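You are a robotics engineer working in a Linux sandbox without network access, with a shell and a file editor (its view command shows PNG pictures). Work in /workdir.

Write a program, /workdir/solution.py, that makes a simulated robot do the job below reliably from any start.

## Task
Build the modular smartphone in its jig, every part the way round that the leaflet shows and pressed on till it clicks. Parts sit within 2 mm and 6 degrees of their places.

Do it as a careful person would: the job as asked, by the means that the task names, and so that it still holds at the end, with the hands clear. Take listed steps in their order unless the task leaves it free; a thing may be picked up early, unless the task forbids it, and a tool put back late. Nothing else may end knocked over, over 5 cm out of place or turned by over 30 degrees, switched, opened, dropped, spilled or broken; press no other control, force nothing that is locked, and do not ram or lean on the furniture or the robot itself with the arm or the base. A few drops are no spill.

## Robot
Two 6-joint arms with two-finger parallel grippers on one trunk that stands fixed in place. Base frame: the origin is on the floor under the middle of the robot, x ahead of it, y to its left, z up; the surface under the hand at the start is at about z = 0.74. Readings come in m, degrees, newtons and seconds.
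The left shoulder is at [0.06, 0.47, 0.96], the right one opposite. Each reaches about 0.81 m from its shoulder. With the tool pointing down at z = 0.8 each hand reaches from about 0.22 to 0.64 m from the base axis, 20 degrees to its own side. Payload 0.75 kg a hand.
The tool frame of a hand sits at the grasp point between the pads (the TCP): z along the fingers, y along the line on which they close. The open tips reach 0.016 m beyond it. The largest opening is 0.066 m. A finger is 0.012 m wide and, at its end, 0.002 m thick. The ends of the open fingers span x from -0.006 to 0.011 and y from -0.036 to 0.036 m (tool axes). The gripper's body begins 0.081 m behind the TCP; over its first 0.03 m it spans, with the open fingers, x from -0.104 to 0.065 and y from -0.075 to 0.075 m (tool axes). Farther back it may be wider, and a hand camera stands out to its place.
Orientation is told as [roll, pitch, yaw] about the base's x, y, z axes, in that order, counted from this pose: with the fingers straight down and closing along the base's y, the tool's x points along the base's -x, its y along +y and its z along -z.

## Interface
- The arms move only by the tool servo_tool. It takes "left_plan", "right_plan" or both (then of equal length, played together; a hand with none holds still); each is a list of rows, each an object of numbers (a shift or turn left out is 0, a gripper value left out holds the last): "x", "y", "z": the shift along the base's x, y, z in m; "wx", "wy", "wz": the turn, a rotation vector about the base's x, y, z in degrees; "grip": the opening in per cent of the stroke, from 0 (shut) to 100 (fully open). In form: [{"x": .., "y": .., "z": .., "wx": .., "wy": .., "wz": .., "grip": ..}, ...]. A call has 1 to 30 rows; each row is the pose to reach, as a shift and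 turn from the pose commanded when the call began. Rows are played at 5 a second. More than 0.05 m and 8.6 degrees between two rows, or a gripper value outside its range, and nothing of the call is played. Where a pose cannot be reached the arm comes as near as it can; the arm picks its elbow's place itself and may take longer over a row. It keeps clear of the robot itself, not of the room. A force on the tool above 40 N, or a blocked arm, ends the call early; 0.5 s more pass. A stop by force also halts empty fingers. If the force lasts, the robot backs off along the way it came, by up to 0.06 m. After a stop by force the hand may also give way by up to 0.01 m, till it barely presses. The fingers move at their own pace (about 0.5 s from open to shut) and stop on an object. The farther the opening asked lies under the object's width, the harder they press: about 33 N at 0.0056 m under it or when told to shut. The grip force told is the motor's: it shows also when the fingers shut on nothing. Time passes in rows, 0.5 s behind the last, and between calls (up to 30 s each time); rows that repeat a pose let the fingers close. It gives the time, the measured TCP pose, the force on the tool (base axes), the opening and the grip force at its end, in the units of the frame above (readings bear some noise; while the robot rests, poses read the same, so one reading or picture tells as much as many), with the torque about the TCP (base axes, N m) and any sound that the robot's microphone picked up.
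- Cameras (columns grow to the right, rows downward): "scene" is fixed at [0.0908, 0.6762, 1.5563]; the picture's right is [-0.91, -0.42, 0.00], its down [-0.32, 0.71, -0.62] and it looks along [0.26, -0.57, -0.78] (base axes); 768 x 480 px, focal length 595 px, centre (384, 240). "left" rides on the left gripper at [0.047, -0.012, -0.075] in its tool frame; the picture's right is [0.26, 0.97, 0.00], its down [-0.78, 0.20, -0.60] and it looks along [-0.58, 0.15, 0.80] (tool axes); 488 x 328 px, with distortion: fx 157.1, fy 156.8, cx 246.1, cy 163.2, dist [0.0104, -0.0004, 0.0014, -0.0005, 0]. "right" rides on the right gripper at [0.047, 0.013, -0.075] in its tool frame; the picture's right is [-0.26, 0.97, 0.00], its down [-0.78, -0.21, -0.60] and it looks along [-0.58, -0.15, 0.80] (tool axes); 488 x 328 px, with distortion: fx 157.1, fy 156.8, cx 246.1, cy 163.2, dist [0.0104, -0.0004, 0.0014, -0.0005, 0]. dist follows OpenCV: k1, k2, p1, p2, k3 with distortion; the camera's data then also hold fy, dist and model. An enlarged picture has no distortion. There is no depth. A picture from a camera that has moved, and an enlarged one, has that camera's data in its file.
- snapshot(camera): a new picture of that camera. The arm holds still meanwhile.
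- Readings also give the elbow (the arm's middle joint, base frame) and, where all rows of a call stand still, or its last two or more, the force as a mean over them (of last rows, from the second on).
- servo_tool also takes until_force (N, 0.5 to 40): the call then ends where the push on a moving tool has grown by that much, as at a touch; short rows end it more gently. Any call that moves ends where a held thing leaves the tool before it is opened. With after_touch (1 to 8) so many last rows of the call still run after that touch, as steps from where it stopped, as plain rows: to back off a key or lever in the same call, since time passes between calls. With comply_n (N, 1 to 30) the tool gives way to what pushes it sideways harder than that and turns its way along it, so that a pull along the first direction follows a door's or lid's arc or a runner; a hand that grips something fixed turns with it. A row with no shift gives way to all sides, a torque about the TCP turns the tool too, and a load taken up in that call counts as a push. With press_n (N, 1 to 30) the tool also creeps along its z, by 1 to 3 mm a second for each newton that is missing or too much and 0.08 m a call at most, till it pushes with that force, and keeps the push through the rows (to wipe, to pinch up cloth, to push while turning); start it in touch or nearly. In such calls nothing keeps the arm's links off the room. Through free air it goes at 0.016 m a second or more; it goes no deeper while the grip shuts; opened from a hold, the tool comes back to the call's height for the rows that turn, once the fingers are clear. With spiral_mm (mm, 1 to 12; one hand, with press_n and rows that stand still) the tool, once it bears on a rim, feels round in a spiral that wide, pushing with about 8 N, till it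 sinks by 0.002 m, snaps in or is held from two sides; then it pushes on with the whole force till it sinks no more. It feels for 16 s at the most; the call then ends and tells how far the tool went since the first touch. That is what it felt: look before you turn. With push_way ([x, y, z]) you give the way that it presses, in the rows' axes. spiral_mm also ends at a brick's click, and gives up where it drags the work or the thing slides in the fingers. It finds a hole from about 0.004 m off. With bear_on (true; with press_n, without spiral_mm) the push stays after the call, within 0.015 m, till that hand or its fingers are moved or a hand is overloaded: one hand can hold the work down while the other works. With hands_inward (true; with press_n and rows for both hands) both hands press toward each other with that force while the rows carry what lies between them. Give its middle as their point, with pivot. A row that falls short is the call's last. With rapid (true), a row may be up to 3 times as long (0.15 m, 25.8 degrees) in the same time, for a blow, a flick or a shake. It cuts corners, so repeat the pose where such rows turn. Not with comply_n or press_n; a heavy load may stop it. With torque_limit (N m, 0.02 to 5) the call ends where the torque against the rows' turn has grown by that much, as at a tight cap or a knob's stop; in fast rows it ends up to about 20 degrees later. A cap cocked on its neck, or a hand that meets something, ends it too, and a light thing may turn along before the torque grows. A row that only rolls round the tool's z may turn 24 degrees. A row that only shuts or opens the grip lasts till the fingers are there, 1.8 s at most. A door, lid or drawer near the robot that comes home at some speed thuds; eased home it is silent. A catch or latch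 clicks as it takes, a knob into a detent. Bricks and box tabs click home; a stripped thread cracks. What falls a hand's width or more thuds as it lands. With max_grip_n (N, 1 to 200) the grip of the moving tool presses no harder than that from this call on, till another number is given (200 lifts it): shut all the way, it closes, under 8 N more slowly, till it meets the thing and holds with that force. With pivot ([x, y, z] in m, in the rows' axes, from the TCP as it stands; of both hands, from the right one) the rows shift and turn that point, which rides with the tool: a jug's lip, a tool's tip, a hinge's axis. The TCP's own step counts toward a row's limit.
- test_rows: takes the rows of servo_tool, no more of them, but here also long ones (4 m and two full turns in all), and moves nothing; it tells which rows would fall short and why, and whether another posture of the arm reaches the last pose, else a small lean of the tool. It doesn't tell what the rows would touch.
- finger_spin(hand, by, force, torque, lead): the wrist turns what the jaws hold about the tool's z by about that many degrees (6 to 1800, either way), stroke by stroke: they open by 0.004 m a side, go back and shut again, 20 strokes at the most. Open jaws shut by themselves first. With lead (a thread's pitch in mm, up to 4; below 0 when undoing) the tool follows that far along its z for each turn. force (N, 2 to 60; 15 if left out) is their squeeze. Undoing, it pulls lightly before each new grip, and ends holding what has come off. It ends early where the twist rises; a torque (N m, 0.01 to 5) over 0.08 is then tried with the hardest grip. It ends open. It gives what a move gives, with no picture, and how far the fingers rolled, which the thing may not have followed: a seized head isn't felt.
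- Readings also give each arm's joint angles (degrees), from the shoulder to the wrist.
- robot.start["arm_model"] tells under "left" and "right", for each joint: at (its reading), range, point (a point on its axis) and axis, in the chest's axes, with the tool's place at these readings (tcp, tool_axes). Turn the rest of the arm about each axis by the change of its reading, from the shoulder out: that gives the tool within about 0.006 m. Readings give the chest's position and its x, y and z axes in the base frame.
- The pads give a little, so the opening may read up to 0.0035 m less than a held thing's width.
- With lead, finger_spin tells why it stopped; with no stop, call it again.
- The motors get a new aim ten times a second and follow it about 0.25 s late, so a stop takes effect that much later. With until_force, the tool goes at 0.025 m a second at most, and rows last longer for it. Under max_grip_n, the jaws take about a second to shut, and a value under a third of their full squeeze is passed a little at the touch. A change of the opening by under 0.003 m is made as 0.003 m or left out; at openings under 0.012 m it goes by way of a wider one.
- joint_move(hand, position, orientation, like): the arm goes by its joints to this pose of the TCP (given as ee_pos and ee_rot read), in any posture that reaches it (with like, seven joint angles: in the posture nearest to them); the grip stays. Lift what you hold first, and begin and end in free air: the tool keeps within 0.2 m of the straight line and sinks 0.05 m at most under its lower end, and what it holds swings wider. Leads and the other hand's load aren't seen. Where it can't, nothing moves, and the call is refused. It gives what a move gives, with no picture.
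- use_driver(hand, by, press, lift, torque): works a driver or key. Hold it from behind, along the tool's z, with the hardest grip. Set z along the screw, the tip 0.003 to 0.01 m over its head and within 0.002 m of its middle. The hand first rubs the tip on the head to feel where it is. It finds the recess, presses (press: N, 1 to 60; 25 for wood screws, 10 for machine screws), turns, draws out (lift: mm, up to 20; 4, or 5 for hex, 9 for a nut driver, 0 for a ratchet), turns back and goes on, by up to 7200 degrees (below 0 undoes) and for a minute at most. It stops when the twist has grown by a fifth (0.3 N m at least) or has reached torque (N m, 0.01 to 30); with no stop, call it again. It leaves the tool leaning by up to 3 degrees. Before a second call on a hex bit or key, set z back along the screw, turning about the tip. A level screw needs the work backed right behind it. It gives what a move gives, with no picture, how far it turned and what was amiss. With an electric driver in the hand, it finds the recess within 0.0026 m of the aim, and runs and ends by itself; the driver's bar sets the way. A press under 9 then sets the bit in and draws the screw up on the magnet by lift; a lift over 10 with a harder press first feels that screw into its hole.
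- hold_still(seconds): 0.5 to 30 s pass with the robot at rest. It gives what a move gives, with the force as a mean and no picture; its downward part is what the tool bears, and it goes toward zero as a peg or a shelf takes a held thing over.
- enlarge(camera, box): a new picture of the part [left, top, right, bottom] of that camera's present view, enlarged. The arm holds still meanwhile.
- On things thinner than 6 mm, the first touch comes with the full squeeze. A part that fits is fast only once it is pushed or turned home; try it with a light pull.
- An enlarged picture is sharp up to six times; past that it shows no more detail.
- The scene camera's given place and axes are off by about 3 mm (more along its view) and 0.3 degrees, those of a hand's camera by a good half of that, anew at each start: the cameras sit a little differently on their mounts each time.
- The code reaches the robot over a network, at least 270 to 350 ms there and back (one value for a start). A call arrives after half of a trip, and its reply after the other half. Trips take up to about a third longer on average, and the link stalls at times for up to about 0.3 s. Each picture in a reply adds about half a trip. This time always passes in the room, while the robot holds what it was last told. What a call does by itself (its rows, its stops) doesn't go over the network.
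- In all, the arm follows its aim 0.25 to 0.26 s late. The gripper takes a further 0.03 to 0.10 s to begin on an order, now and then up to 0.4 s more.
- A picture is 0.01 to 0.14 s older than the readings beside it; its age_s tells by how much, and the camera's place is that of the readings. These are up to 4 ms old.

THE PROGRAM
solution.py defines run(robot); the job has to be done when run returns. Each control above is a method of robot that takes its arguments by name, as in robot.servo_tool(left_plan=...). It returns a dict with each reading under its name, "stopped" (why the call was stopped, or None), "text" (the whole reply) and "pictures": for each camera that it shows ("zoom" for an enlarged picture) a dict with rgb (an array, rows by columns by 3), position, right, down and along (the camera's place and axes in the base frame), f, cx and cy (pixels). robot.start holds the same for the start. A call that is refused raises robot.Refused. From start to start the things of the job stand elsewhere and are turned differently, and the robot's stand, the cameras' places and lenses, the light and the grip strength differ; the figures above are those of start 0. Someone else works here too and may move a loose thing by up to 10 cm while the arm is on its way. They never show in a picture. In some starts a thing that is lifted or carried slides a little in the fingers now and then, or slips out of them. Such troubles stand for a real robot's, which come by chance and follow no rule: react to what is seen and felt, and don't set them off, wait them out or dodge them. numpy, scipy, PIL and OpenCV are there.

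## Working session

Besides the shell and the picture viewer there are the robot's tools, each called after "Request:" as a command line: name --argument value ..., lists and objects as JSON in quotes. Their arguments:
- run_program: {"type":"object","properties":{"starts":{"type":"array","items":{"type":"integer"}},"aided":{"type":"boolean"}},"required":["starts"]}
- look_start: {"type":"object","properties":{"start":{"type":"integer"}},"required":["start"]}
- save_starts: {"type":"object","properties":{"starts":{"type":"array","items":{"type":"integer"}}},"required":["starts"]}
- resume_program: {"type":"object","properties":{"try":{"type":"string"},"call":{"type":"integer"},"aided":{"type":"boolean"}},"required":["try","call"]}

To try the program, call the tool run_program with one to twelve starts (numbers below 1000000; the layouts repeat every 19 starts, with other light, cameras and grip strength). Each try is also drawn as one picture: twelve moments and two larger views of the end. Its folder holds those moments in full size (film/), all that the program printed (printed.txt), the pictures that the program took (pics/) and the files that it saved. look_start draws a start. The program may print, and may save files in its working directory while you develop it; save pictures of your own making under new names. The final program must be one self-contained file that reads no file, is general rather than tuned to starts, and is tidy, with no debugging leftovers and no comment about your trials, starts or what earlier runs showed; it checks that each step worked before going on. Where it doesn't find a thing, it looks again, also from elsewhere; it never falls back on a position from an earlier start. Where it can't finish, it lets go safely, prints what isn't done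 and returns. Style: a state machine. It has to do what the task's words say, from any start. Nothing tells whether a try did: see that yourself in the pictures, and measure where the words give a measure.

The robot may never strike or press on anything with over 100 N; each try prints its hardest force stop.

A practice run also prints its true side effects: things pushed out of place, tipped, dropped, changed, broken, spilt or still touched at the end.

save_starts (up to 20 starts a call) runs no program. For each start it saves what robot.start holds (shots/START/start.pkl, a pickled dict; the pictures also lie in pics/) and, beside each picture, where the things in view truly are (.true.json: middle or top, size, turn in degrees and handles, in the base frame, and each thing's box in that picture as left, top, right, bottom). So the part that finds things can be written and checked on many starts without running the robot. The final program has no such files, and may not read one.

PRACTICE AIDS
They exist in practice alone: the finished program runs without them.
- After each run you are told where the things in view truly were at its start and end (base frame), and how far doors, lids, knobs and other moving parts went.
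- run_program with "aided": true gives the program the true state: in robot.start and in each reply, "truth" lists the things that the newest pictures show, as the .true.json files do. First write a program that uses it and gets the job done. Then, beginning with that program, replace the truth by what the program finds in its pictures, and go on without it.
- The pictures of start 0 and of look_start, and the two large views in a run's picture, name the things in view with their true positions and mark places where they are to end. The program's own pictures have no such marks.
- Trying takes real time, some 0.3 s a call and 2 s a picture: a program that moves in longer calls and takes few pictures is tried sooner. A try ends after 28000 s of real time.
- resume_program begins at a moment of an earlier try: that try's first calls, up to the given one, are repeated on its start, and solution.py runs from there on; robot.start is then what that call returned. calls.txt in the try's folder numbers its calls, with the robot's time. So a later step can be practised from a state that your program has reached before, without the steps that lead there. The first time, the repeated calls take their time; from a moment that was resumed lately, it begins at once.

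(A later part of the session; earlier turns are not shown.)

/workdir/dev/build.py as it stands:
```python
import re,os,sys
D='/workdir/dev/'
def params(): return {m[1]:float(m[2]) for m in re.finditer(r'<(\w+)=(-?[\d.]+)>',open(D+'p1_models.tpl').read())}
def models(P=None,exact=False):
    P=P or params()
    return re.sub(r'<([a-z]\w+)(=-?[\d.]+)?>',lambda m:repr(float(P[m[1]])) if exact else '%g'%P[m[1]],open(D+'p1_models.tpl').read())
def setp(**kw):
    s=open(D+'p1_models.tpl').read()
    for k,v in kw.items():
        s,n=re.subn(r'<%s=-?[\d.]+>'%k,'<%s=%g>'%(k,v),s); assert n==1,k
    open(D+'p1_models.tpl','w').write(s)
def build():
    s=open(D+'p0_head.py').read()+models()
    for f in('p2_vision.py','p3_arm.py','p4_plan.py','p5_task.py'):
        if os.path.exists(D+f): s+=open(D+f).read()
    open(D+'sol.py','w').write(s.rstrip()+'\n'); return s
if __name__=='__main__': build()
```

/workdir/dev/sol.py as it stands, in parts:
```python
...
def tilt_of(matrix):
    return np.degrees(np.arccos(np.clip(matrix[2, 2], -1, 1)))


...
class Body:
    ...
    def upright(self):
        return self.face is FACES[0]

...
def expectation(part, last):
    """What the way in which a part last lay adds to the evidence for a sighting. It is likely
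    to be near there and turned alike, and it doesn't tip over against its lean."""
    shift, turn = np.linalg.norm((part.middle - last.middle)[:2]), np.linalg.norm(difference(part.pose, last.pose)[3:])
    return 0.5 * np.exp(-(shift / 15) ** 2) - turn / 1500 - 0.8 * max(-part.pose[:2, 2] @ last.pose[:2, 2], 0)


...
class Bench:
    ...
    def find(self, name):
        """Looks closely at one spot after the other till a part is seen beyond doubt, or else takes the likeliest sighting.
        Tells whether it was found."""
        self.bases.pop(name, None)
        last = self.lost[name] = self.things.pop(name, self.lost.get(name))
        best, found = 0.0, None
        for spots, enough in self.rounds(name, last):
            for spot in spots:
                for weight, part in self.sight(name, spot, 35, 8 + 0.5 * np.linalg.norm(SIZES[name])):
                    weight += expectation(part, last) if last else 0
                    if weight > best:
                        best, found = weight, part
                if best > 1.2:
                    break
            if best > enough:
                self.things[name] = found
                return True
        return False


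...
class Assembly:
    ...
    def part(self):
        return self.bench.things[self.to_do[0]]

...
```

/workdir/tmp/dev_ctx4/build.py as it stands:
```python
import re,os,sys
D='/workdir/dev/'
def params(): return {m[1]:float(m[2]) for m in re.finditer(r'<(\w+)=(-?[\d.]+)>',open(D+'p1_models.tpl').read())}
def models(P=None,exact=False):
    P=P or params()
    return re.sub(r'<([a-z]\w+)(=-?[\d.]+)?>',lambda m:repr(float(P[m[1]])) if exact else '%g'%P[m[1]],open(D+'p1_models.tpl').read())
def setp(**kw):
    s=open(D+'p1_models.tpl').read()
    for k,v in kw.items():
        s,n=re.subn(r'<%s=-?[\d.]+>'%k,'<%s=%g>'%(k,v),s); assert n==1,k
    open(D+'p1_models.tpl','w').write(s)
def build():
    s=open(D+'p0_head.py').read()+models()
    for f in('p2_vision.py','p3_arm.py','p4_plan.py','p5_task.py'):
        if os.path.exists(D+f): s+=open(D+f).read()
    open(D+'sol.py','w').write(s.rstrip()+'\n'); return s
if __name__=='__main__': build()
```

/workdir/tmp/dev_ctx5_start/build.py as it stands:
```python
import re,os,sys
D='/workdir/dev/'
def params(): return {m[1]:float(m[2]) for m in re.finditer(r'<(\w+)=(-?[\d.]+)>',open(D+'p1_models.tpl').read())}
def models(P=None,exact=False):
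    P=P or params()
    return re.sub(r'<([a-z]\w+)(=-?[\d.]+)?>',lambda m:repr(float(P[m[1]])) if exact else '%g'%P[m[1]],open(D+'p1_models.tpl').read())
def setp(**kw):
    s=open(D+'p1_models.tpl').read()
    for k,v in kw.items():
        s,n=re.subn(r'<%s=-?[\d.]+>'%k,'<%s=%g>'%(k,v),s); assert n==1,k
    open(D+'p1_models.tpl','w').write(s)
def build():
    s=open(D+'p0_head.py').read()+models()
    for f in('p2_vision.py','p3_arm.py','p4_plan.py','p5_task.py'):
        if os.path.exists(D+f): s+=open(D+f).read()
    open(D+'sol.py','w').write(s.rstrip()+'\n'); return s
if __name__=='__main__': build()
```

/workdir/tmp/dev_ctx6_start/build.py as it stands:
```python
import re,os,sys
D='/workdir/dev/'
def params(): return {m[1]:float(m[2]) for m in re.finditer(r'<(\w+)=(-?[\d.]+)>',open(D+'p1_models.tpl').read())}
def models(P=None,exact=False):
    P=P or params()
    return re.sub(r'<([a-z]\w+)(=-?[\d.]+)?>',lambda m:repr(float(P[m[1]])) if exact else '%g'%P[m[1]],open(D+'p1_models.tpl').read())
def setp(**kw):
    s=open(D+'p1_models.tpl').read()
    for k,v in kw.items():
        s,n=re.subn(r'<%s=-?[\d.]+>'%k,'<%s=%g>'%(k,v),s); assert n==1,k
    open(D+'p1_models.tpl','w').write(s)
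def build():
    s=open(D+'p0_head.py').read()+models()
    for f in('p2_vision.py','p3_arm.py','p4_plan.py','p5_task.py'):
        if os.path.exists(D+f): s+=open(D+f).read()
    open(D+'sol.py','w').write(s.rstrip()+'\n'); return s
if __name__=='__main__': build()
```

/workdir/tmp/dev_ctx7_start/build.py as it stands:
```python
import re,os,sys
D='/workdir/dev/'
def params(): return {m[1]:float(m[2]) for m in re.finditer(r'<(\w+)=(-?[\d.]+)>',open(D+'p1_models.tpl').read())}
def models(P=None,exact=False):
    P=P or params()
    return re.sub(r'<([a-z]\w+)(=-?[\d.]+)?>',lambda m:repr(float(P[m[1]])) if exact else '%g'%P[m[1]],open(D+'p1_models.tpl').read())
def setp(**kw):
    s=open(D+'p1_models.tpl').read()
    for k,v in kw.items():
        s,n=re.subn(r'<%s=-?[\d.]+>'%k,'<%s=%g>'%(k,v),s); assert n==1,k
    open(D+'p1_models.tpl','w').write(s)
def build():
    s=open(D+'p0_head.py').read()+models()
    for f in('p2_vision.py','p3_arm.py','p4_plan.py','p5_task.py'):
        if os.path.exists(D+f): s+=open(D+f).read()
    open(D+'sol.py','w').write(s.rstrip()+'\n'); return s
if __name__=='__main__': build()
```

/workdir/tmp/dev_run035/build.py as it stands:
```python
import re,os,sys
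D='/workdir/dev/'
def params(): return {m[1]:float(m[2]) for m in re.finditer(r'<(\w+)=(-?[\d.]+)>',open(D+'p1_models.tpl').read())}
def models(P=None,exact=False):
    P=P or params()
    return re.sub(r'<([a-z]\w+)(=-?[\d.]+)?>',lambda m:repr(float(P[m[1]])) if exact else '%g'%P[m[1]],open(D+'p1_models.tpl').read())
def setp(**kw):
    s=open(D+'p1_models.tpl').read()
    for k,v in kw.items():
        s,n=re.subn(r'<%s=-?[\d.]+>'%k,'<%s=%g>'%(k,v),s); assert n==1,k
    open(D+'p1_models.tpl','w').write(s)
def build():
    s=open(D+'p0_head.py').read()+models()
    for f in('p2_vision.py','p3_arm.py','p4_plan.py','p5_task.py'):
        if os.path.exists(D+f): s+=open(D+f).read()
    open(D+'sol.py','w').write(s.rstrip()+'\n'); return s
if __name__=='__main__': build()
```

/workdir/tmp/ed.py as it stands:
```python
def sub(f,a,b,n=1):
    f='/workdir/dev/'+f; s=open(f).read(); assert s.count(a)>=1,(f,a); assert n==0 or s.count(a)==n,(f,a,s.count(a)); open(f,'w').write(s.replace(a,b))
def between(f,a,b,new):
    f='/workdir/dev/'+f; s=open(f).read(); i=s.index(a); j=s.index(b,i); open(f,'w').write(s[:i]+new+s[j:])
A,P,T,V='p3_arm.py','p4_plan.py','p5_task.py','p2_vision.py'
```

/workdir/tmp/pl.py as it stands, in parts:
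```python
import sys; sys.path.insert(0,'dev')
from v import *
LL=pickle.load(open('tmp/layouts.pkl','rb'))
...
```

View /workdir/tmp/a.png

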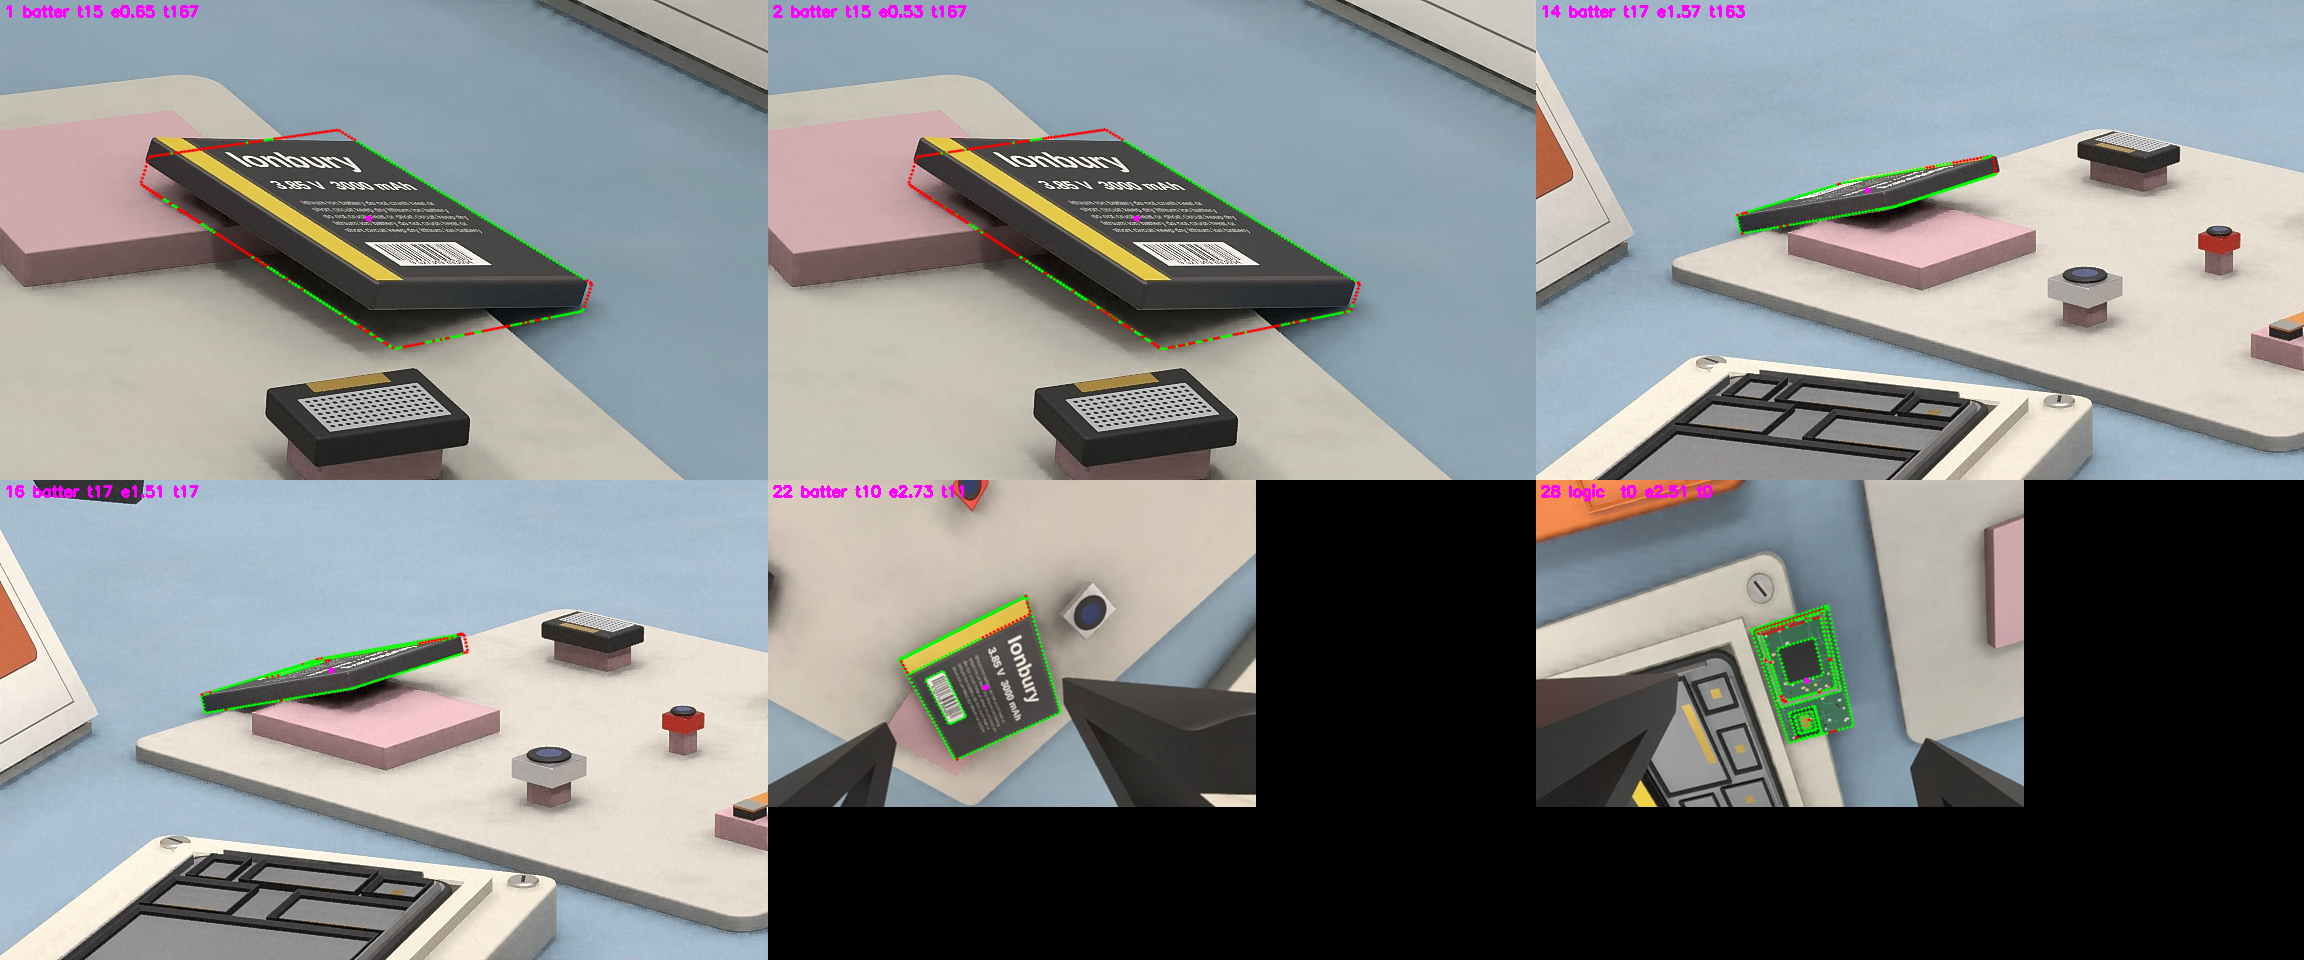

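```bash
cd /workdir/tmp; python - <<'E'
from ed import *
sub(T,"weight += expectation(part, last) if last else 0","weight += expectation(part, last)")
sub(T,'''    """What the way in which a part last lay adds to the evidence for a sighting. It is likely
    to be near there and turned alike, and it doesn't tip over against its lean."""
''','''    """What the way in which a part last lay adds to the evidence for a sighting. It is likely to be near there
    and turned alike, and it doesn't tip over against its lean. One that wasn't seen yet is likely to be upright."""
    if not last:
        return -tilt_of(part.pose) / 500
''')
E
cd ..; python dev/build.py; (python tmp/pl.py > tmp/g2.txt 2>&1 &); sleep 4; cd tmp; SET=set2.pkl timeout 560 python gs.py wide 0 > g0.txt 2>&1; cat g0.txt; cat g2.txt
```

```text
2.8 s each
   battery  logic bo silver c gold cam earpiece red came chip shi vibratio headphon socket b card rea speaker  flex str back she lens bez
 0 L12x!12 L0y  L8y  L0x  L0y  R0y(274,31,0)L0y L0x  L0y  R0x(280,-18,4)L4x L0y  L0y  R0x(334,-28,4)L0y L16y L0x  L0x  21s
 1 R0x(297,-141,0)L24x L0y  L0x  L0x  L0y  L0y  L0x  L0y  L8y  L0y  L0y  L20y L0y  L0x  L0x  8s
 2 L4y(359,57,12)L0x!17 L0y  L0x  L0x  L0x  L0y  L0y  L0x  L0x  L16x!8 L0y  L8y  L12x(319,7,4)L0y L8x  L0x  11s
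 3 R0x(397,-21,12)L4x L0y  L0x  L0x  L0y  L8y  L0x  L0x  R0y(386,-5,12)L0x L0y  L0y  R0x(296,-45,4)L0y L0y  L0y  L0x  21s
 4 L0x  L0y  L12y L0x  L0y  R0x(358,-4,4)L0y L0x  L0x  R0y(358,-4,4)L0x L0y  L0y  R4y(298,5,0)L0y L12y L0x  L0x  24s
 5 R0x(283,-98,0)L8x L0y  L0x  L0x  L0y  L0y  L0y  L0y  L0y  L0y  L0y  L4y  L8y  L8x  L0x  8s
 6 R8x(253,-84,0)L0x!17 L0y  R4x(254,-4,0)L4x L0x  L0y  R4y(254,-4,0)L4y L0x  L8y  R4y  L12y L8y  R4y  R12y L0y  L0x  25s
 7 R4x(279,-16,0)L8x!14 L0y  R0y(298,-6,0)L0x L4x  L0y  R0y(298,-6,0)L0y L0x  L16y R16y L24y L24y R12y R0y(287,-36,0)L8y L8y  L0x  25s
 8 R0x(317,-85,0)L20x L8y  R0x(312,32,0)L8x L12x L4y  R0x(312,22,0)L0y L4y  L0y(312,22,0)R16y R32x L0y(312,72,0)R24y!8 L0y(312,32,0)R40x!16 R24y R0y(343,-107,0)L24y L16y L12x 51s
```

```bash
cd /workdir/tmp; SET=set2.pkl timeout 560 python gs.py wide 1 > g1.txt 2>&1; python gr.py wide; tail -n 10 g2.txt; diff dev_run035/p3_arm.py ../dev/p3_arm.py; cat ../dev/v.py | head -20
```

```text
140 chip shield 0 0.32/90/87 0.28/177/80 0.19/90/82 0.10/22/121
good 118 of 119 [(0.83, 489, 'chip', 90), (0.88, 483, 'chip', 180), (0.93, 136, 'chip', 90), (0.98, 126, 'chip', 180), (0.99, 445, 'spea', 113), (1.0, 134, 'chip', 90), (1.04, 485, 'chip', 180), (1.06, 128, 'chip', 180), (1.18, 443, 'spea', 113), (1.23, 194, 'gold', 3), (1.38, 511, 'spea', 90), (1.45, 327, 'card', 180), (1.45, 328, 'card', 180), (1.46, 509, 'spea', 90)]
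neg 14 [(1.27, 451, 'spea'), (1.16, 101, 'earp'), (0.98, 447, 'spea'), (0.35, 394, 'silv'), (0.17, 393, 'silv'), (0.07, 457, 'spea'), (-0.0, 385, 'silv'), (-0.4, 130, 'chip'), (-0.52, 392, 'silv'), (-0.52, 390, 'silv'), (-0.67, 331, 'card'), (-1.0, 458, 'spea'), (-1.0, 456, 'spea'), (-1.27, 73, 'batt')]
 7 R4x(279,-16,0)L8x!14 L0y  R0y(298,-6,0)L0x L4x  L0y  R0y(298,-6,0)L0y L0x  L16y R16y L24y L24y R12y R0y(287,-36,0)L8y L8y  L0x  25s
 8 R0x(317,-85,0)L20x L8y  R0x(312,32,0)L8x L12x L4y  R0x(312,22,0)L0y L4y  L0y(312,22,0)R16y R32x L0y(312,72,0)R24y!8 L0y(312,32,0)R40x!16 R24y R0y(343,-107,0)L24y L16y L12x 51s
 9 L20x L0y  L0x  L0x  L0y  L12y L0x  L0x  R0y(290,25,4)L0x L0y  L0y  R0y(302,15,4)L0y L0y  L0x  L0x  17s
10 R12y(397,50,12)L0x L0y  L0x  L0x  L0x  L0y  L0x  L0x  L4y  L0y  L0y  L12y L0y  L0x  L0x  5s
11 R0y(291,53,0)L0x L0y  L4y  L0x  L0y  L20y L0x  L0x  R0x(328,-35,4)L0y L0y  L0y  R0y(328,4,4)L0y L12y L0x  L0x  24s
12 R24y(421,-27,12)L8x!11 L0y  L0x  L0x  L0y  L16y L0y  L0x  R0x(284,-27,4)L0y L0y  L0y  R0x(350,2,4)L0y L12y L0y  L0x  18s
13 R20x L0y  R0y(326,-41,0)L0x L0x  L0y  R0x(338,-1,0)L0y L0y  L8y  R4y  L12y L8y  R4y  R12y L0x  L0x  19s
14 R0x(285,-54,0)L0x!14 L0y  R0y(280,-24,0)L0x L0x  L0y  R0x(268,-14,0)L4y L0y  L4y  R0y(274,-24,0)L16y L8y  L8y  R4x(274,-14,0)L0y R0y(287,-24,0)L0y L0x  L0x  31s
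15 R4x(413,-51,12)L16x L0y  L4x  L0x  L0y  L16y L0x  L0x  R20y L0y  L0y  R0y(282,-28,4)L0y L12y L12x L8x  11s
16 R24x(285,-36,0)L0x L0y  L0x  L0x  L0y  L12y L0x  L0y  R0y(340,-5,4)L0x L0y  L0y  R12x(400,4,4)L0y L4y  L0x  L0x  16s
14c14
< # The outermost points of a hand with open fingers, from the middle between its fingertips.
---
> # The outermost points of a wrist and a hand with open fingers, from the middle between its fingertips.
17c17
<     (-20, 58, -68), (19, 58, -75), (-18, 52, -50), (15, 54, -50))], float)
---
>     (-20, 58, -68), (19, 58, -75), (-18, 52, -50), (15, 54, -50), (30, 20, -140), (30, 20, -175))], float)
import sys; sys.path.insert(0,'/workdir/dev')
import build; build.build()
from sol import *
import pickle,glob,json,time
from u import load,save
np.set_printoptions(precision=2,suppress=True,linewidth=200)
TN={'slim black battery':'battery','green logic board':'logic board','blue socket board':'socket board','large silver camera':'silver camera','gold camera':'gold camera','small red camera':'red camera','grey earpiece':'earpiece','black speaker box':'speaker','white card reader':'card reader','purple headphone module':'headphone module','copper vibration module':'vibration module','chip shield':'chip shield','amber flex strip':'flex strip','orange back shell':'back shell','black lens bezel':'lens bezel','smartphone frame':'jig'}
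def truth(things):
    return {TN[t['name']]:flat(t['centre'][0]*1e3,t['centre'][1]*1e3,t['foot_top_z'][0]*1e3+(FLOOR_HEIGHT-14 if 'frame' in t['name'] else 0),t['yaw']) for t in things if t['name'] in TN}
def readpose(r,h): return pose(1e3*np.array(r[h+'_ee_pos']),Rotation.from_euler('xyz',r[h+'_ee_rot'],degrees=True).as_matrix()@np.diag([-1.,1,-1]))
def overlay(p,bodies,others=[],z=2,gamma=.8):
    im=cv2.resize((255*(np.clip(p.rgb,0,255)/255)**gamma).astype(np.uint8),None,fx=z,fy=z,interpolation=cv2.INTER_CUBIC)
    e=Edges(p,bodies,others)
    if len(e.points):
        o,c=e.find(p,e.points,2)
        for q,a,b in zip(p.project(e.points)[0],o,c):
            cv2.circle(im,tuple(np.round(((q+.5)*z-.5)*16).astype(int).tolist()),14,(0,255,0) if abs(a)<1 and b>.3 else (255,0,0),-1,cv2.LINE_AA,4)
    return im
def render(p,bodies):
    W,H=p.size; uv=np.dstack(np.meshgrid(np.arange(W),np.arange(H))).reshape(-1,2).astype(float)
```

```bash
cd /workdir; sed -e 's/^from v import \*/from v import *\nsys.path.insert(0,"tmp")\nfrom solution_run035 import */' tmp/pl.py > tmp/pl035.py; (python tmp/pl035.py 8 2 15 > tmp/g3.txt 2>&1 &); sleep 4; python tmp/pl035.py 7 6 14 18; sleep 10; cat tmp/g3.txt; tail -n 2 tmp/g2.txt
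```

```text
   battery  logic bo silver c gold cam earpiece red came chip shi vibratio headphon socket b card rea speaker  flex str back she lens bez
 7 R4x(279,-16,0)L8x!14 L0y  R0y(298,-6,0)L0x L4x  L0y  R0y(298,-6,0)L0y L0x  L16y R16y L24y L24y R12y R0y(287,-36,0)L8y L8y  L0x  17s
 6 R8x(253,-84,0)L0x!17 L0y  R4x(254,-4,0)L4x L0x  L0y  R4y(254,-4,0)L4y L0x  L8y  R4y  L12y L8y  R4y  R12y L0y  L0x  17s
14 R0x(285,-54,0)L0x!14 L0y  R0y(280,-24,0)L0x L0x  L0y  R0x(268,-14,0)L4y L0y  L4y  R0y(274,-24,0)L16y L8y  L8y  R4x(274,-14,0)L0y R0y(287,-24,0)L0y L0x  L0x  24s
18 R20y(395,50,12)L0x!8 L0y  L0x  L0x  L0y  L0y  L0x  L0x  L4y  L0y  L0y  L12y L0y  L12x L8x  5s
   battery  logic bo silver c gold cam earpiece red came chip shi vibratio headphon socket b card rea speaker  flex str back she lens bez
 8 R0x(317,-85,0)L20x L8y  R0x(312,32,0)L8x L12x L4y  R0x(312,22,0)L0y L4y  L0y(312,22,0)R16y R32x L0y(312,72,0)R24y!8 L0y(312,32,0)R40x!16 R24y R0y(343,-107,0)L24y L16y L12x 34s
 2 L4y(359,57,12)L0x!17 L0y  L0x  L0x  L0x  L0y  L0y  L0x  L0x  L16x!8 L0y  L8y  L12x(319,7,4)L0y L8x  L0x  8s
15 R4x(413,-51,12)L16x L0y  L4x  L0x  L0y  L16y L0x  L0x  R20y L0y  L0y  R0y(282,-28,4)L0y L12y L12x L8x  9s
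17 R20x(217,-60,0)L20x!10 L0y  R0x(350,-50,0)L4x L0x  L0y  R0y(278,-90,4)L8y L0y  L0y  R16y L0y  L0y  R12y R0y(339,0,0)L0y L4x  L0x  17s
18 R20y(395,50,12)L0x!8 L0y  L0x  L0x  L0y  L0y  L0x  L0x  L4y  L0y  L0y  L12y L0y  L12x L8x  5s
```

```bash
cd /workdir; python dev/build.py; cat > solution.py <<'E'
import sys; sys.path[:0]=['/workdir/dev','/workdir/tmp']
from drop import run
E
```

```text
(no output)
```

Request:
run_program --starts '[45,53,22,6,31,41,42,43]' --aided true

```text
start 45: the program ran to its end; ended at 2801 s after 1178 calls; force stops 0; side effects: none; picture: runs/037_start45/film.png
truly, at the start (base frame, m): slim black battery middle [0.541, -0.216, 0.753], turned 72.0 degrees; green logic board middle [0.445, 0.206, 0.754], turned -87.0 degrees; blue socket board middle [0.311, 0.195, 0.755], turned -87.0 degrees; large silver camera middle [0.448, -0.141, 0.755], turned -113.0 degrees; gold camera middle [0.377, 0.263, 0.755], turned -87.0 degrees; small red camera middle [0.424, -0.197, 0.755], turned -113.0 degrees; grey earpiece middle [0.375, 0.203, 0.754], turned -87.0 degrees; black speaker box middle [0.477, -0.278, 0.755], turned -113.0 degrees; white card reader middle [0.374, 0.323, 0.754], turned -87.0 degrees; purple headphone module middle [0.406, -0.254, 0.755], turned -113.0 degrees; copper vibration module middle [0.447, 0.267, 0.754], turned -87.0 degrees; chip shield middle [0.444, 0.327, 0.754], turned -87.0 degrees; amber flex strip middle [0.366, -0.172, 0.755], turned -113.0 degrees; orange back shell middle [0.36, 0.062, 0.751], turned -94.0 degrees; black lens bezel middle [0.306, 0.294, 0.754], turned -87.0 degrees; module board middle [0.438, -0.202, 0.746], turned -113.0 degrees
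truly, at the end (base frame, m): green logic board middle [0.463, 0.085, 0.76], turned -90.0 degrees; blue socket board middle [0.473, -0.023, 0.761], turned -90.0 degrees; gold camera middle [0.495, 0.082, 0.761], turned -90.0 degrees; small red camera middle [0.45, 0.106, 0.761], turned -90.0 degrees; grey earpiece middle [0.472, 0.106, 0.761], turned -89.0 degrees; black speaker box middle [0.456, -0.002, 0.761], turned -90.0 degrees; white card reader middle [0.493, -0.002, 0.76], turned -90.0 degrees; purple headphone module middle [0.497, -0.023, 0.761], turned -90.0 degrees; amber flex strip middle [0.477, 0.03, 0.764], turned -90.0 degrees; orange back shell middle [0.473, 0.04, 0.769], turned -90.0 degrees; black lens bezel middle [0.495, 0.092, 0.771], turned -90.0 degrees; smartphone frame middle [0.473, 0.04, 0.757], turned -90.0 degrees; module board middle [0.377, 0.263, 0.746], turned -87.0 degrees; module board middle [0.438, -0.202, 0.746], turned -113.0 degrees
battery: dropped on purpose
battery: clicked into its seat
logic board: dropped on purpose
logic board: clicked into its seat
silver camera: dropped on purpose
silver camera: clicked into its seat
gold camera: dropped on purpose
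gold camera: clicked into its seat
earpiece: dropped on purpose
earpiece: the hand doesn't come to its place
earpiece: clicked into its seat
red camera: dropped on purpose
red camera: clicked into its seat
chip shield: dropped on purpose
chip shield: clicked into its seat
vibration module: clicked into its seat
headphone module: dropped on purpose
headphone module: clicked into its seat
socket board: dropped on purpose
socket board: clicked into its seat
card reader: clicked into its seat
speaker: clicked into its seat
flex strip: dropped on purpose
flex strip: clicked into its seat
back shell: dropped on purpose
back shell: clicked into its seat
lens bezel: dropped on purpose
lens bezel: clicked into its seat
The phone is built.

start 53: the program ran to its end; ended at 2635 s after 1149 calls; force stops 0; side effects: none; picture: runs/037_start53/film.png
truly, at the start (base frame, m): slim black battery middle [0.409, -0.234, 0.745], turned 116.0 degrees; green logic board middle [0.382, 0.306, 0.754], turned -88.0 degrees; blue socket board middle [0.247, 0.296, 0.755], turned -88.0 degrees; large silver camera middle [0.332, -0.049, 0.755], turned -83.0 degrees; gold camera middle [0.314, 0.363, 0.755], turned -88.0 degrees; small red camera middle [0.339, -0.109, 0.755], turned -83.0 degrees; grey earpiece middle [0.312, 0.303, 0.754], turned -88.0 degrees; black speaker box middle [0.425, -0.154, 0.755], turned -83.0 degrees; white card reader middle [0.312, 0.423, 0.754], turned -88.0 degrees; purple headphone module middle [0.351, -0.168, 0.755], turned -83.0 degrees; copper vibration module middle [0.384, 0.366, 0.754], turned -88.0 degrees; chip shield middle [0.382, 0.426, 0.754], turned -88.0 degrees; amber flex strip middle [0.276, -0.116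, 0.755], turned -83.0 degrees; orange back shell middle [0.235, 0.11, 0.751], turned -110.0 degrees; black lens bezel middle [0.243, 0.395, 0.754], turned -88.0 degrees; smartphone frame middle [0.373, 0.14, 0.757], turned -90.0 degrees
truly, at the end (base frame, m): slim black battery middle [0.373, 0.14, 0.761], turned -90.0 degrees; green logic board middle [0.363, 0.185, 0.76], turned -90.0 degrees; blue socket board middle [0.373, 0.077, 0.761], turned -90.0 degrees; large silver camera middle [0.395, 0.202, 0.762], turned -90.0 degrees; gold camera middle [0.395, 0.182, 0.761], turned 1.0 degrees; small red camera middle [0.35, 0.206, 0.761], turned 90.0 degrees; grey earpiece middle [0.372, 0.207, 0.761], turned -89.0 degrees; black speaker box middle [0.356, 0.098, 0.761], turned -90.0 degrees; white card reader middle [0.394, 0.098, 0.76], turned -90.0 degrees; purple headphone module middle [0.397, 0.078, 0.761], turned -91.0 degrees; copper vibration module middle [0.349, 0.077, 0.76], turned -88.0 degrees; chip shield middle [0.356, 0.185, 0.763], turned -90.0 degrees; orange back shell middle [0.373, 0.14, 0.769], turned -90.0 degrees; black lens bezel middle [0.395, 0.192, 0.771], turned -90.0 degrees; smartphone frame middle [0.373, 0.14, 0.757], turned -90.0 degrees; module board middle [0.354, -0.107, 0.746], turned -83.0 degrees
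battery: clicked into its seat
logic board: dropped on purpose
logic board: clicked into its seat
silver camera: clicked into its seat
gold camera: dropped on purpose
gold camera: the hand doesn't come to its place
gold camera: clicked into its seat
earpiece: dropped on purpose
earpiece: clicked into its seat
red camera: dropped on purpose
red camera: clicked into its seat
chip shield: clicked into its seat
vibration module: dropped on purpose
vibration module: clicked into its seat
headphone module: clicked into its seat
socket board: dropped on purpose
socket board: clicked into its seat
card reader: stopped in row 9 (left hand): the held thing left the tool; the commanded pose is now the measured one
card reader: clicked into its seat
speaker: dropped on purpose
speaker: clicked into its seat
flex strip: dropped on purpose
flex strip: clicked into its seat
back shell: dropped on purpose
looking for the back shell: the jig isn't seen
back shell: clicked into its seat
lens bezel: dropped on purpose
lens bezel: clicked into its seat
The phone is built.

start 22: the program ran to its end; ended at 2227 s after 1011 calls; force stops 0; side effects: none; picture: runs/037_start22/film.png
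truly, at the start (base frame, m): slim black battery middle [0.3, -0.275, 0.743], turned -71.0 degrees; green logic board middle [0.445, 0.375, 0.754], turned -75.0 degrees; blue socket board middle [0.316, 0.336, 0.755], turned -75.0 degrees; large silver camera middle [0.319, -0.009, 0.755], turned -86.0 degrees; gold camera middle [0.366, 0.416, 0.755], turned -75.0 degrees; small red camera middle [0.323, -0.069, 0.755], turned -86.0 degrees; grey earpiece middle [0.377, 0.357, 0.754], turned -75.0 degrees; black speaker box middle [0.407, -0.118, 0.755], turned -86.0 degrees; white card reader middle [0.351, 0.474, 0.754], turned -75.0 degrees; purple headphone module middle [0.333, -0.129, 0.755], turned -86.0 degrees; copper vibration module middle [0.434, 0.434, 0.754], turned -75.0 degrees; chip shield middle [0.419, 0.492, 0.754], turned -75.0 degrees; amber flex strip middle [0.261, -0.074, 0.755], turned -86.0 degrees; orange back shell middle [0.3, 0.146, 0.751], turned -73.0 degrees; black lens bezel middle [0.29, 0.432, 0.754], turned -75.0 degrees; module board middle [0.338, -0.068, 0.746], turned -86.0 degrees
truly, at the end (base frame, m): slim black battery middle [0.423, 0.14, 0.761], turned -90.0 degrees; green logic board middle [0.413, 0.185, 0.76], turned -90.0 degrees; blue socket board middle [0.423, 0.077, 0.761], turned -90.0 degrees; large silver camera middle [0.445, 0.202, 0.762], turned 179.0 degrees; gold camera middle [0.445, 0.182, 0.761], turned -90.0 degrees; small red camera middle [0.4, 0.206, 0.761], turned -91.0 degrees; grey earpiece middle [0.422, 0.207, 0.761], turned -90.0 degrees; black speaker box middle [0.406, 0.098, 0.761], turned -90.0 degrees; white card reader middle [0.443, 0.098, 0.76], turned -90.0 degrees;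 purple headphone module middle [0.447, 0.078, 0.761], turned -90.0 degrees; chip shield middle [0.406, 0.185, 0.763], turned -90.0 degrees; orange back shell middle [0.423, 0.14, 0.769], turned -90.0 degrees; black lens bezel middle [0.445, 0.192, 0.771], turned -89.0 degrees; module board middle [0.338, -0.068, 0.746], turned -86.0 degrees; smartphone frame middle [0.423, 0.14, 0.757], turned -90.0 degrees
battery: dropped on purpose
battery: clicked into its seat
logic board: dropped on purpose
logic board: clicked into its seat
silver camera: dropped on purpose
silver camera: clicked into its seat
gold camera: dropped on purpose
gold camera: clicked into its seat
earpiece: dropped on purpose
earpiece: clicked into its seat
red camera: dropped on purpose
red camera: clicked into its seat
chip shield: dropped on purpose
chip shield: clicked into its seat
vibration module: clicked into its seat
headphone module: clicked into its seat
socket board: dropped on purpose
socket board: clicked into its seat
card reader: dropped on purpose
card reader: the fingers didn't close on the part
card reader: clicked into its seat
speaker: dropped on purpose
speaker: clicked into its seat
flex strip: clicked into its seat
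back shell: dropped on purpose
looking for the back shell: the jig isn't seen
back shell: clicked into its seat
lens bezel: stopped in row 5 (left hand): the held thing left the tool; the commanded pose is now the measured one
lens bezel: clicked into its seat
The phone is built.

start 6: the program ran to its end; ended at 2038 s after 950 calls; force stops 0; side effects: none; picture: runs/037_start6/film.png
truly, at the start (base frame, m): slim black battery middle [0.505, -0.199, 0.752], turned 11.0 degrees; green logic board middle [0.399, 0.233, 0.754], turned -100.0 degrees; blue socket board middle [0.265, 0.252, 0.755], turned -100.0 degrees; large silver camera middle [0.39, -0.145, 0.755], turned -95.0 degrees; gold camera middle [0.345, 0.303, 0.755], turned -100.0 degrees; small red camera middle [0.385, -0.205, 0.755], turned -95.0 degrees; grey earpiece middle [0.33, 0.245, 0.754], turned -100.0 degrees; black speaker box middle [0.46, -0.266, 0.755], turned -95.0 degrees; white card reader middle [0.355, 0.363, 0.754], turned -100.0 degrees; purple headphone module middle [0.385, -0.265, 0.755], turned -95.0 degrees; copper vibration module middle [0.414, 0.291, 0.754], turned -100.0 degrees; chip shield middle [0.424, 0.351, 0.754], turned -100.0 degrees; amber flex strip middle [0.323, -0.2, 0.755], turned -95.0 degrees; orange back shell middle [0.321, 0.024, 0.751], turned -82.0 degrees; black lens bezel middle [0.282, 0.35, 0.754], turned -100.0 degrees; module board middle [0.4, -0.206, 0.746], turned -95.0 degrees
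truly, at the end (base frame, m): green logic board middle [0.413, 0.085, 0.76], turned -90.0 degrees; blue socket board middle [0.423, -0.023, 0.761], turned -90.0 degrees; large silver camera middle [0.445, 0.102, 0.762], turned -90.0 degrees; gold camera middle [0.445, 0.082, 0.761], turned -90.0 degrees; small red camera middle [0.4, 0.106, 0.761], turned -90.0 degrees; grey earpiece middle [0.422, 0.106, 0.761], turned -90.0 degrees; black speaker box middle [0.406, -0.002, 0.761], turned -90.0 degrees; white card reader middle [0.444, -0.002, 0.76], turned -90.0 degrees; purple headphone module middle [0.447, -0.023, 0.761], turned -90.0 degrees; chip shield middle [0.406, 0.085, 0.763], turned -90.0 degrees; amber flex strip middle [0.427, 0.03, 0.764], turned -90.0 degrees; orange back shell middle [0.423, 0.04, 0.769], turned -90.0 degrees; black lens bezel middle [0.445, 0.092, 0.771], turned -90.0 degrees; smartphone frame middle [0.423, 0.04, 0.757], turned -90.0 degrees; module board middle [0.4, -0.206, 0.746], turned -95.0 degrees; module board middle [0.343, 0.305, 0.746], turned -101.0 degrees
battery: dropped on purpose
battery: clicked into its seat
logic board: dropped on purpose
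logic board: clicked into its seat
silver camera: dropped on purpose
silver camera: clicked into its seat
gold camera: clicked into its seat
earpiece: clicked into its seat
red camera: dropped on purpose
red camera: clicked into its seat
chip shield: dropped on purpose
chip shield: clicked into its seat
vibration module: clicked into its seat
headphone module: dropped on purpose
headphone module: clicked into its seat
socket board: clicked into its seat
card reader: clicked into its seat
speaker: dropped on purpose
speaker: clicked into its seat
flex strip: clicked into its seat
back shell: dropped on purpose
back shell: clicked into its seat
lens bezel: dropped on purpose
lens bezel: clicked into its seat
The phone is built.

start 31: the program crashed; ended at 1966 s after 906 calls; force stops 0; side effects: none; picture: runs/037_start31/film.png
truly, at the start (base frame, m): slim black battery middle [0.605, -0.091, 0.743], turned 28.0 degrees; green logic board middle [0.408, 0.3, 0.754], turned -114.0 degrees; blue socket board middle [0.283, 0.351, 0.755], turned -114.0 degrees; large silver camera middle [0.341, -0.03, 0.755], turned -77.0 degrees; gold camera middle [0.374, 0.381, 0.755], turned -114.0 degrees; small red camera middle [0.355, -0.089, 0.755], turned -77.0 degrees; grey earpiece middle [0.344, 0.329, 0.754], turned -114.0 degrees; black speaker box middle [0.445, -0.124, 0.755], turned -77.0 degrees; white card reader middle [0.398, 0.436, 0.754], turned -114.0 degrees; purple headphone module middle [0.373, -0.146, 0.755], turned -77.0 degrees; chip shield middle [0.462, 0.407, 0.754], turned -114.0 degrees; amber flex strip middle [0.293, -0.103, 0.755], turned -77.0 degrees; orange back shell middle [0.287, 0.134, 0.751], turned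 -95.0 degrees; black lens bezel middle [0.324, 0.442, 0.754], turned -114.0 degrees; module board middle [0.369, -0.085, 0.746], turned -77.0 degrees; smartphone frame middle [0.423, 0.14, 0.757], turned -90.0 degrees
truly, at the end (base frame, m): slim black battery middle [0.423, 0.14, 0.761], turned -90.0 degrees; green logic board middle [0.413, 0.185, 0.76], turned -90.0 degrees; blue socket board middle [0.423, 0.077, 0.761], turned -90.0 degrees; large silver camera middle [0.445, 0.202, 0.762], turned -91.0 degrees; gold camera middle [0.445, 0.182, 0.761], turned -90.0 degrees; small red camera middle [0.4, 0.206, 0.761], turned -90.0 degrees; grey earpiece middle [0.422, 0.206, 0.761], turned -90.0 degrees; black speaker box middle [0.406, 0.098, 0.761], turned -90.0 degrees; white card reader middle [0.443, 0.098, 0.76], turned -90.0 degrees; purple headphone module middle [0.447, 0.077, 0.761], turned -90.0 degrees; chip shield middle [0.406, 0.185, 0.763], turned -90.0 degrees; amber flex strip middle [0.326, -0.061, 0.748], turned -83.0 degrees; orange back shell middle [0.287, 0.134, 0.751], turned -95.0 degrees; black lens bezel middle [0.322, 0.445, 0.754], turned -115.0 degrees; module board middle [0.369, -0.087, 0.746], turned -77.0 degrees; smartphone frame middle [0.423, 0.14, 0.757], turned -90.0 degrees
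icked into its seat
chip shield: dropped on purpose
chip shield: clicked into its seat
vibration module: dropped on purpose
vibration module: clicked into its seat
headphone module: dropped on purpose
headphone module: clicked into its seat
socket board: dropped on purpose
socket board: clicked into its seat
card reader: dropped on purpose
card reader: clicked into its seat
speaker: dropped on purpose
speaker: clicked into its seat
flex strip: dropped on purpose
/workdir/dev/sol.py:580: RuntimeWarning: Mean of empty slice.
  eye = points.mean(0) + side * 1e5 * UP
  ret = um.true_divide(
Traceback (most recent call last):
  File "/workdir/tmp/drop.py", line 5, in run
    def run(robot): dbg.harness(robot,sol,body)
                    ~~~~~~~~~~~^^^^^^^^^^^^^^^^
  File "/workdir/dev/dbg.py", line 88, in harness
    try: body(r)
         ~~~~^^^
  File "/workdir/tmp/drop.py", line 21, in body
    Assembly(robot).run()
    ~~~~~~~~~~~~~~~~~~~^^
  File "/workdir/dev/sol.py", line 1569, in run
    state = state()
  File "/workdir/dev/dbg.py", line 76, in g
    try: r=f(self)
           ~^^^^^^
  File "/workdir/dev/sol.py", line 1611, in pick
    if not bench.locate(arm, part):
           ~~~~~~~~~~~~^^^^^^^^^^^
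  File "/workdir/dev/sol.py", line 1454, in locate
    resting = [at_rest(part, picture.pose[:3, 3], others, share) for share in (0.85, 1.0)]
               ~~~~~~~^^^^^^^^^^^^^^^^^^^^^^^^^^^^^^^^^^^^^^^^^^
  File "/workdir/dev/sol.py", line 595, in at_rest
    planes = ConvexHull(np.vstack([grid + lifts[:, None] * UP, (0, 0, 0)])).equations
             ~~~~~~~~~~^^^^^^^^^^^^^^^^^^^^^^^^^^^^^^^^^^^^^^^^^^^^^^^^^^^^
  File "scipy/spatial/_qhull.pyx", line 2492, in scipy.spatial._qhull.ConvexHull.__init__
  File "scipy/spatial/_qhull.pyx", line 356, in scipy.spatial._qhull._Qhull.__init__
scipy.spatial._qhull.QhullError: QH6214 qhull input error: not enough points(1) to construct initial simplex (need 4)

While executing:  | qhull i Qt
Options selected for Qhull 2020.2.r 2020/08/31:
  run-id 876157134  incidence  Qtriangulate  _pre-merge  _zero-centrum
  _maxoutside  0

start 41: the program ran to its end; ended at 2186 s after 1040 calls; force stops 0; side effects: none; picture: runs/037_start41/film.png
truly, at the start (base frame, m): slim black battery middle [0.3, -0.275, 0.743], turned -71.0 degrees; green logic board middle [0.445, 0.375, 0.754], turned -75.0 degrees; blue socket board middle [0.315, 0.336, 0.755], turned -75.0 degrees; large silver camera middle [0.319, -0.009, 0.755], turned -86.0 degrees; gold camera middle [0.366, 0.416, 0.755], turned -75.0 degrees; small red camera middle [0.323, -0.069, 0.755], turned -86.0 degrees; grey earpiece middle [0.377, 0.357, 0.754], turned -75.0 degrees; black speaker box middle [0.407, -0.118, 0.755], turned -86.0 degrees; white card reader middle [0.351, 0.474, 0.754], turned -75.0 degrees; purple headphone module middle [0.333, -0.129, 0.755], turned -86.0 degrees; copper vibration module middle [0.434,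 0.435, 0.754], turned -75.0 degrees; chip shield middle [0.418, 0.492, 0.754], turned -75.0 degrees; amber flex strip middle [0.261, -0.074, 0.755], turned -86.0 degrees; orange back shell middle [0.3, 0.146, 0.751], turned -72.0 degrees; black lens bezel middle [0.29, 0.432, 0.754], turned -75.0 degrees; smartphone frame middle [0.423, 0.14, 0.757], turned -90.0 degrees
truly, at the end (base frame, m): green logic board middle [0.413, 0.185, 0.76], turned -90.0 degrees; blue socket board middle [0.423, 0.077, 0.761], turned -90.0 degrees; large silver camera middle [0.445, 0.202, 0.762], turned -91.0 degrees; gold camera middle [0.445, 0.182, 0.761], turned 0.0 degrees; small red camera middle [0.4, 0.206, 0.761], turned -89.0 degrees; grey earpiece middle [0.422, 0.206, 0.761], turned -90.0 degrees; black speaker box middle [0.406, 0.098, 0.761], turned -90.0 degrees; white card reader middle [0.444, 0.098, 0.76], turned -90.0 degrees; purple headphone module middle [0.447, 0.077, 0.761], turned -90.0 degrees; copper vibration module middle [0.399, 0.077, 0.76], turned -90.0 degrees; chip shield middle [0.406, 0.185, 0.763], turned -90.0 degrees; orange back shell middle [0.423, 0.14, 0.769], turned -90.0 degrees; black lens bezel middle [0.445, 0.192, 0.771], turned -90.0 degrees; module board middle [0.338, -0.068, 0.746], turned -86.0 degrees; smartphone frame middle [0.423, 0.14, 0.757], turned -90.0 degrees; module board middle [0.366, 0.416, 0.746], turned -75.0 degrees
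battery: dropped on purpose
battery: clicked into its seat
logic board: dropped on purpose
logic board: clicked into its seat
silver camera: dropped on purpose
silver camera: clicked into its seat
gold camera: dropped on purpose
gold camera: clicked into its seat
earpiece: dropped on purpose
earpiece: clicked into its seat
red camera: dropped on purpose
red camera: clicked into its seat
chip shield: dropped on purpose
chip shield: clicked into its seat
vibration module: dropped on purpose
vibration module: clicked into its seat
headphone module: the fingers didn't close on the part
headphone module: dropped on purpose
headphone module: the right board isn't seen
headphone module: clicked into its seat
socket board: dropped on purpose
socket board: clicked into its seat
card reader: dropped on purpose
card reader: clicked into its seat
speaker: dropped on purpose
speaker: clicked into its seat
flex strip: dropped on purpose
flex strip: clicked into its seat
back shell: dropped on purpose
back shell: clicked into its seat
lens bezel: dropped on purpose
lens bezel: clicked into its seat
The phone is built.

start 42: the program ran to its end; ended at 1979 s after 816 calls; force stops 1, the hardest at 40 N; side effects: none; picture: runs/037_start42/film.png
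truly, at the start (base frame, m): slim black battery middle [0.578, 0.306, 0.743], turned -172.0 degrees; green logic board middle [0.484, 0.423, 0.754], turned -72.0 degrees; blue socket board middle [0.357, 0.377, 0.755], turned -72.0 degrees; large silver camera middle [0.451, 0.0, 0.755], turned -92.0 degrees; gold camera middle [0.404, 0.46, 0.755], turned -72.0 degrees; small red camera middle [0.449, -0.06, 0.755], turned -92.0 degrees; grey earpiece middle [0.418, 0.401, 0.754], turned -72.0 degrees; black speaker box middle [0.527, -0.118, 0.755], turned -92.0 degrees; white card reader middle [0.386, 0.517, 0.754], turned -72.0 degrees; copper vibration module middle [0.471, 0.481, 0.754], turned -72.0 degrees; chip shield middle [0.452, 0.539, 0.754], turned -72.0 degrees; amber flex strip middle [0.386, -0.058, 0.755], turned -92.0 degrees; orange back shell middle [0.327, 0.183, 0.751], turned -112.0 degrees; black lens bezel middle [0.327, 0.472, 0.754], turned -72.0 degrees; smartphone frame middle [0.473, 0.19, 0.757], turned -90.0 degrees; module board middle [0.404, 0.46, 0.746], turned -72.0 degrees
truly, at the end (base frame, m): 
battery: dropped on purpose
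battery: clicked into its seat
logic board: dropped on purpose
logic board: clicked into its seat
silver camera: dropped on purpose
silver camera: clicked into its seat
gold camera: dropped on purpose
gold camera: stopped in row 4 (left hand): the force on the tool passed its limit at 40 N (the readings are from after the stop); the commanded pose is now the measured one
gold camera: clicked into its seat
earpiece: dropped on purpose
earpiece: the hand doesn't come to its place
earpiece: the hand doesn't come to its place
earpiece: clicked into its seat
red camera: clicked into its seat
chip shield: dropped on purpose
chip shield: clicked into its seat
vibration module: dropped on purpose
vibration module: the hand doesn't come to its place
vibration module: the hand doesn't come to its place
vibration module: the hand doesn't come to its place
vibration module: the hand doesn't come to its place
vibration module: the hand doesn't come to its place
vibration module: the hand doesn't come to its place
vibration module: the hand doesn't come to its place
vibration module: the hand doesn't come to its place
Not done: vibration module, headphone module, socket board, card reader, speaker, flex strip, back shell, lens bezel

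start 43: the program ran to its end; ended at 1847 s after 870 calls; force stops 0; side effects: none; picture: runs/037_start43/film.png
truly, at the start (base frame, m): slim black battery middle [0.485, -0.179, 0.743], turned -124.0 degrees; green logic board middle [0.491, 0.377, 0.754], turned -93.0 degrees; blue socket board middle [0.356, 0.38, 0.755], turned -93.0 degrees; large silver camera middle [0.327, 0.103, 0.755], turned -93.0 degrees; gold camera middle [0.429, 0.441, 0.755], turned -93.0 degrees; small red camera middle [0.323, 0.043, 0.755], turned -93.0 degrees; grey earpiece middle [0.421, 0.381, 0.754], turned -93.0 degrees; black speaker box middle [0.4, -0.016, 0.755], turned -93.0 degrees; white card reader middle [0.433, 0.501, 0.754], turned -93.0 degrees; purple headphone module middle [0.325, -0.017, 0.755], turned -93.0 degrees; copper vibration module middle [0.499, 0.437, 0.754], turned -93.0 degrees; chip shield middle [0.503, 0.497, 0.754], turned -93.0 degrees; amber flex strip middle [0.26, 0.046, 0.755], turned -93.0 degrees; orange back shell middle [0.25, 0.267, 0.751], turned -92.0 degrees; black lens bezel middle [0.361, 0.48, 0.754], turned -93.0 degrees; module board middle [0.338, 0.042, 0.746], turned -93.0 degrees
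truly, at the end (base frame, m): slim black battery middle [0.423, 0.24, 0.761], turned -90.0 degrees; green logic board middle [0.413, 0.285, 0.76], turned -90.0 degrees; blue socket board middle [0.423, 0.177, 0.761], turned -91.0 degrees; large silver camera middle [0.445, 0.302, 0.762], turned -1.0 degrees; small red camera middle [0.4, 0.306, 0.761], turned -91.0 degrees; grey earpiece middle [0.422, 0.306, 0.761], turned -89.0 degrees; black speaker box middle [0.406, 0.198, 0.761], turned -90.0 degrees; white card reader middle [0.444, 0.198, 0.76], turned -90.0 degrees; purple headphone module middle [0.447, 0.177, 0.761], turned -90.0 degrees; amber flex strip middle [0.427, 0.23, 0.764], turned -90.0 degrees; orange back shell middle [0.423, 0.24, 0.769], turned -90.0 degrees; black lens bezel middle [0.445, 0.292, 0.771], turned -91.0 degrees; module board middle [0.338, 0.042, 0.746], turned -93.0 degrees; smartphone frame middle [0.423, 0.24, 0.757], turned -90.0 degrees; small blue plug middle [0.268, -0.42, 0.744], turned 0.0 degrees; large yellow plug middle [0.318, -0.42, 0.744], turned 0.0 degrees
battery: dropped on purpose
battery: clicked into its seat
logic board: dropped on purpose
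logic board: clicked into its seat
silver camera: dropped on purpose
silver camera: clicked into its seat
gold camera: dropped on purpose
gold camera: clicked into its seat
earpiece: clicked into its seat
red camera: clicked into its seat
chip shield: dropped on purpose
chip shield: clicked into its seat
vibration module: dropped on purpose
vibration module: the hand doesn't come to its place
vibration module: clicked into its seat
headphone module: dropped on purpose
headphone module: clicked into its seat
socket board: dropped on purpose
socket board: clicked into its seat
card reader: clicked into its seat
speaker: dropped on purpose
speaker: clicked into its seat
flex strip: dropped on purpose
flex strip: clicked into its seat
back shell: dropped on purpose
back shell: clicked into its seat
lens bezel: dropped on purpose
lens bezel: clicked into its seat
The phone is built.
```

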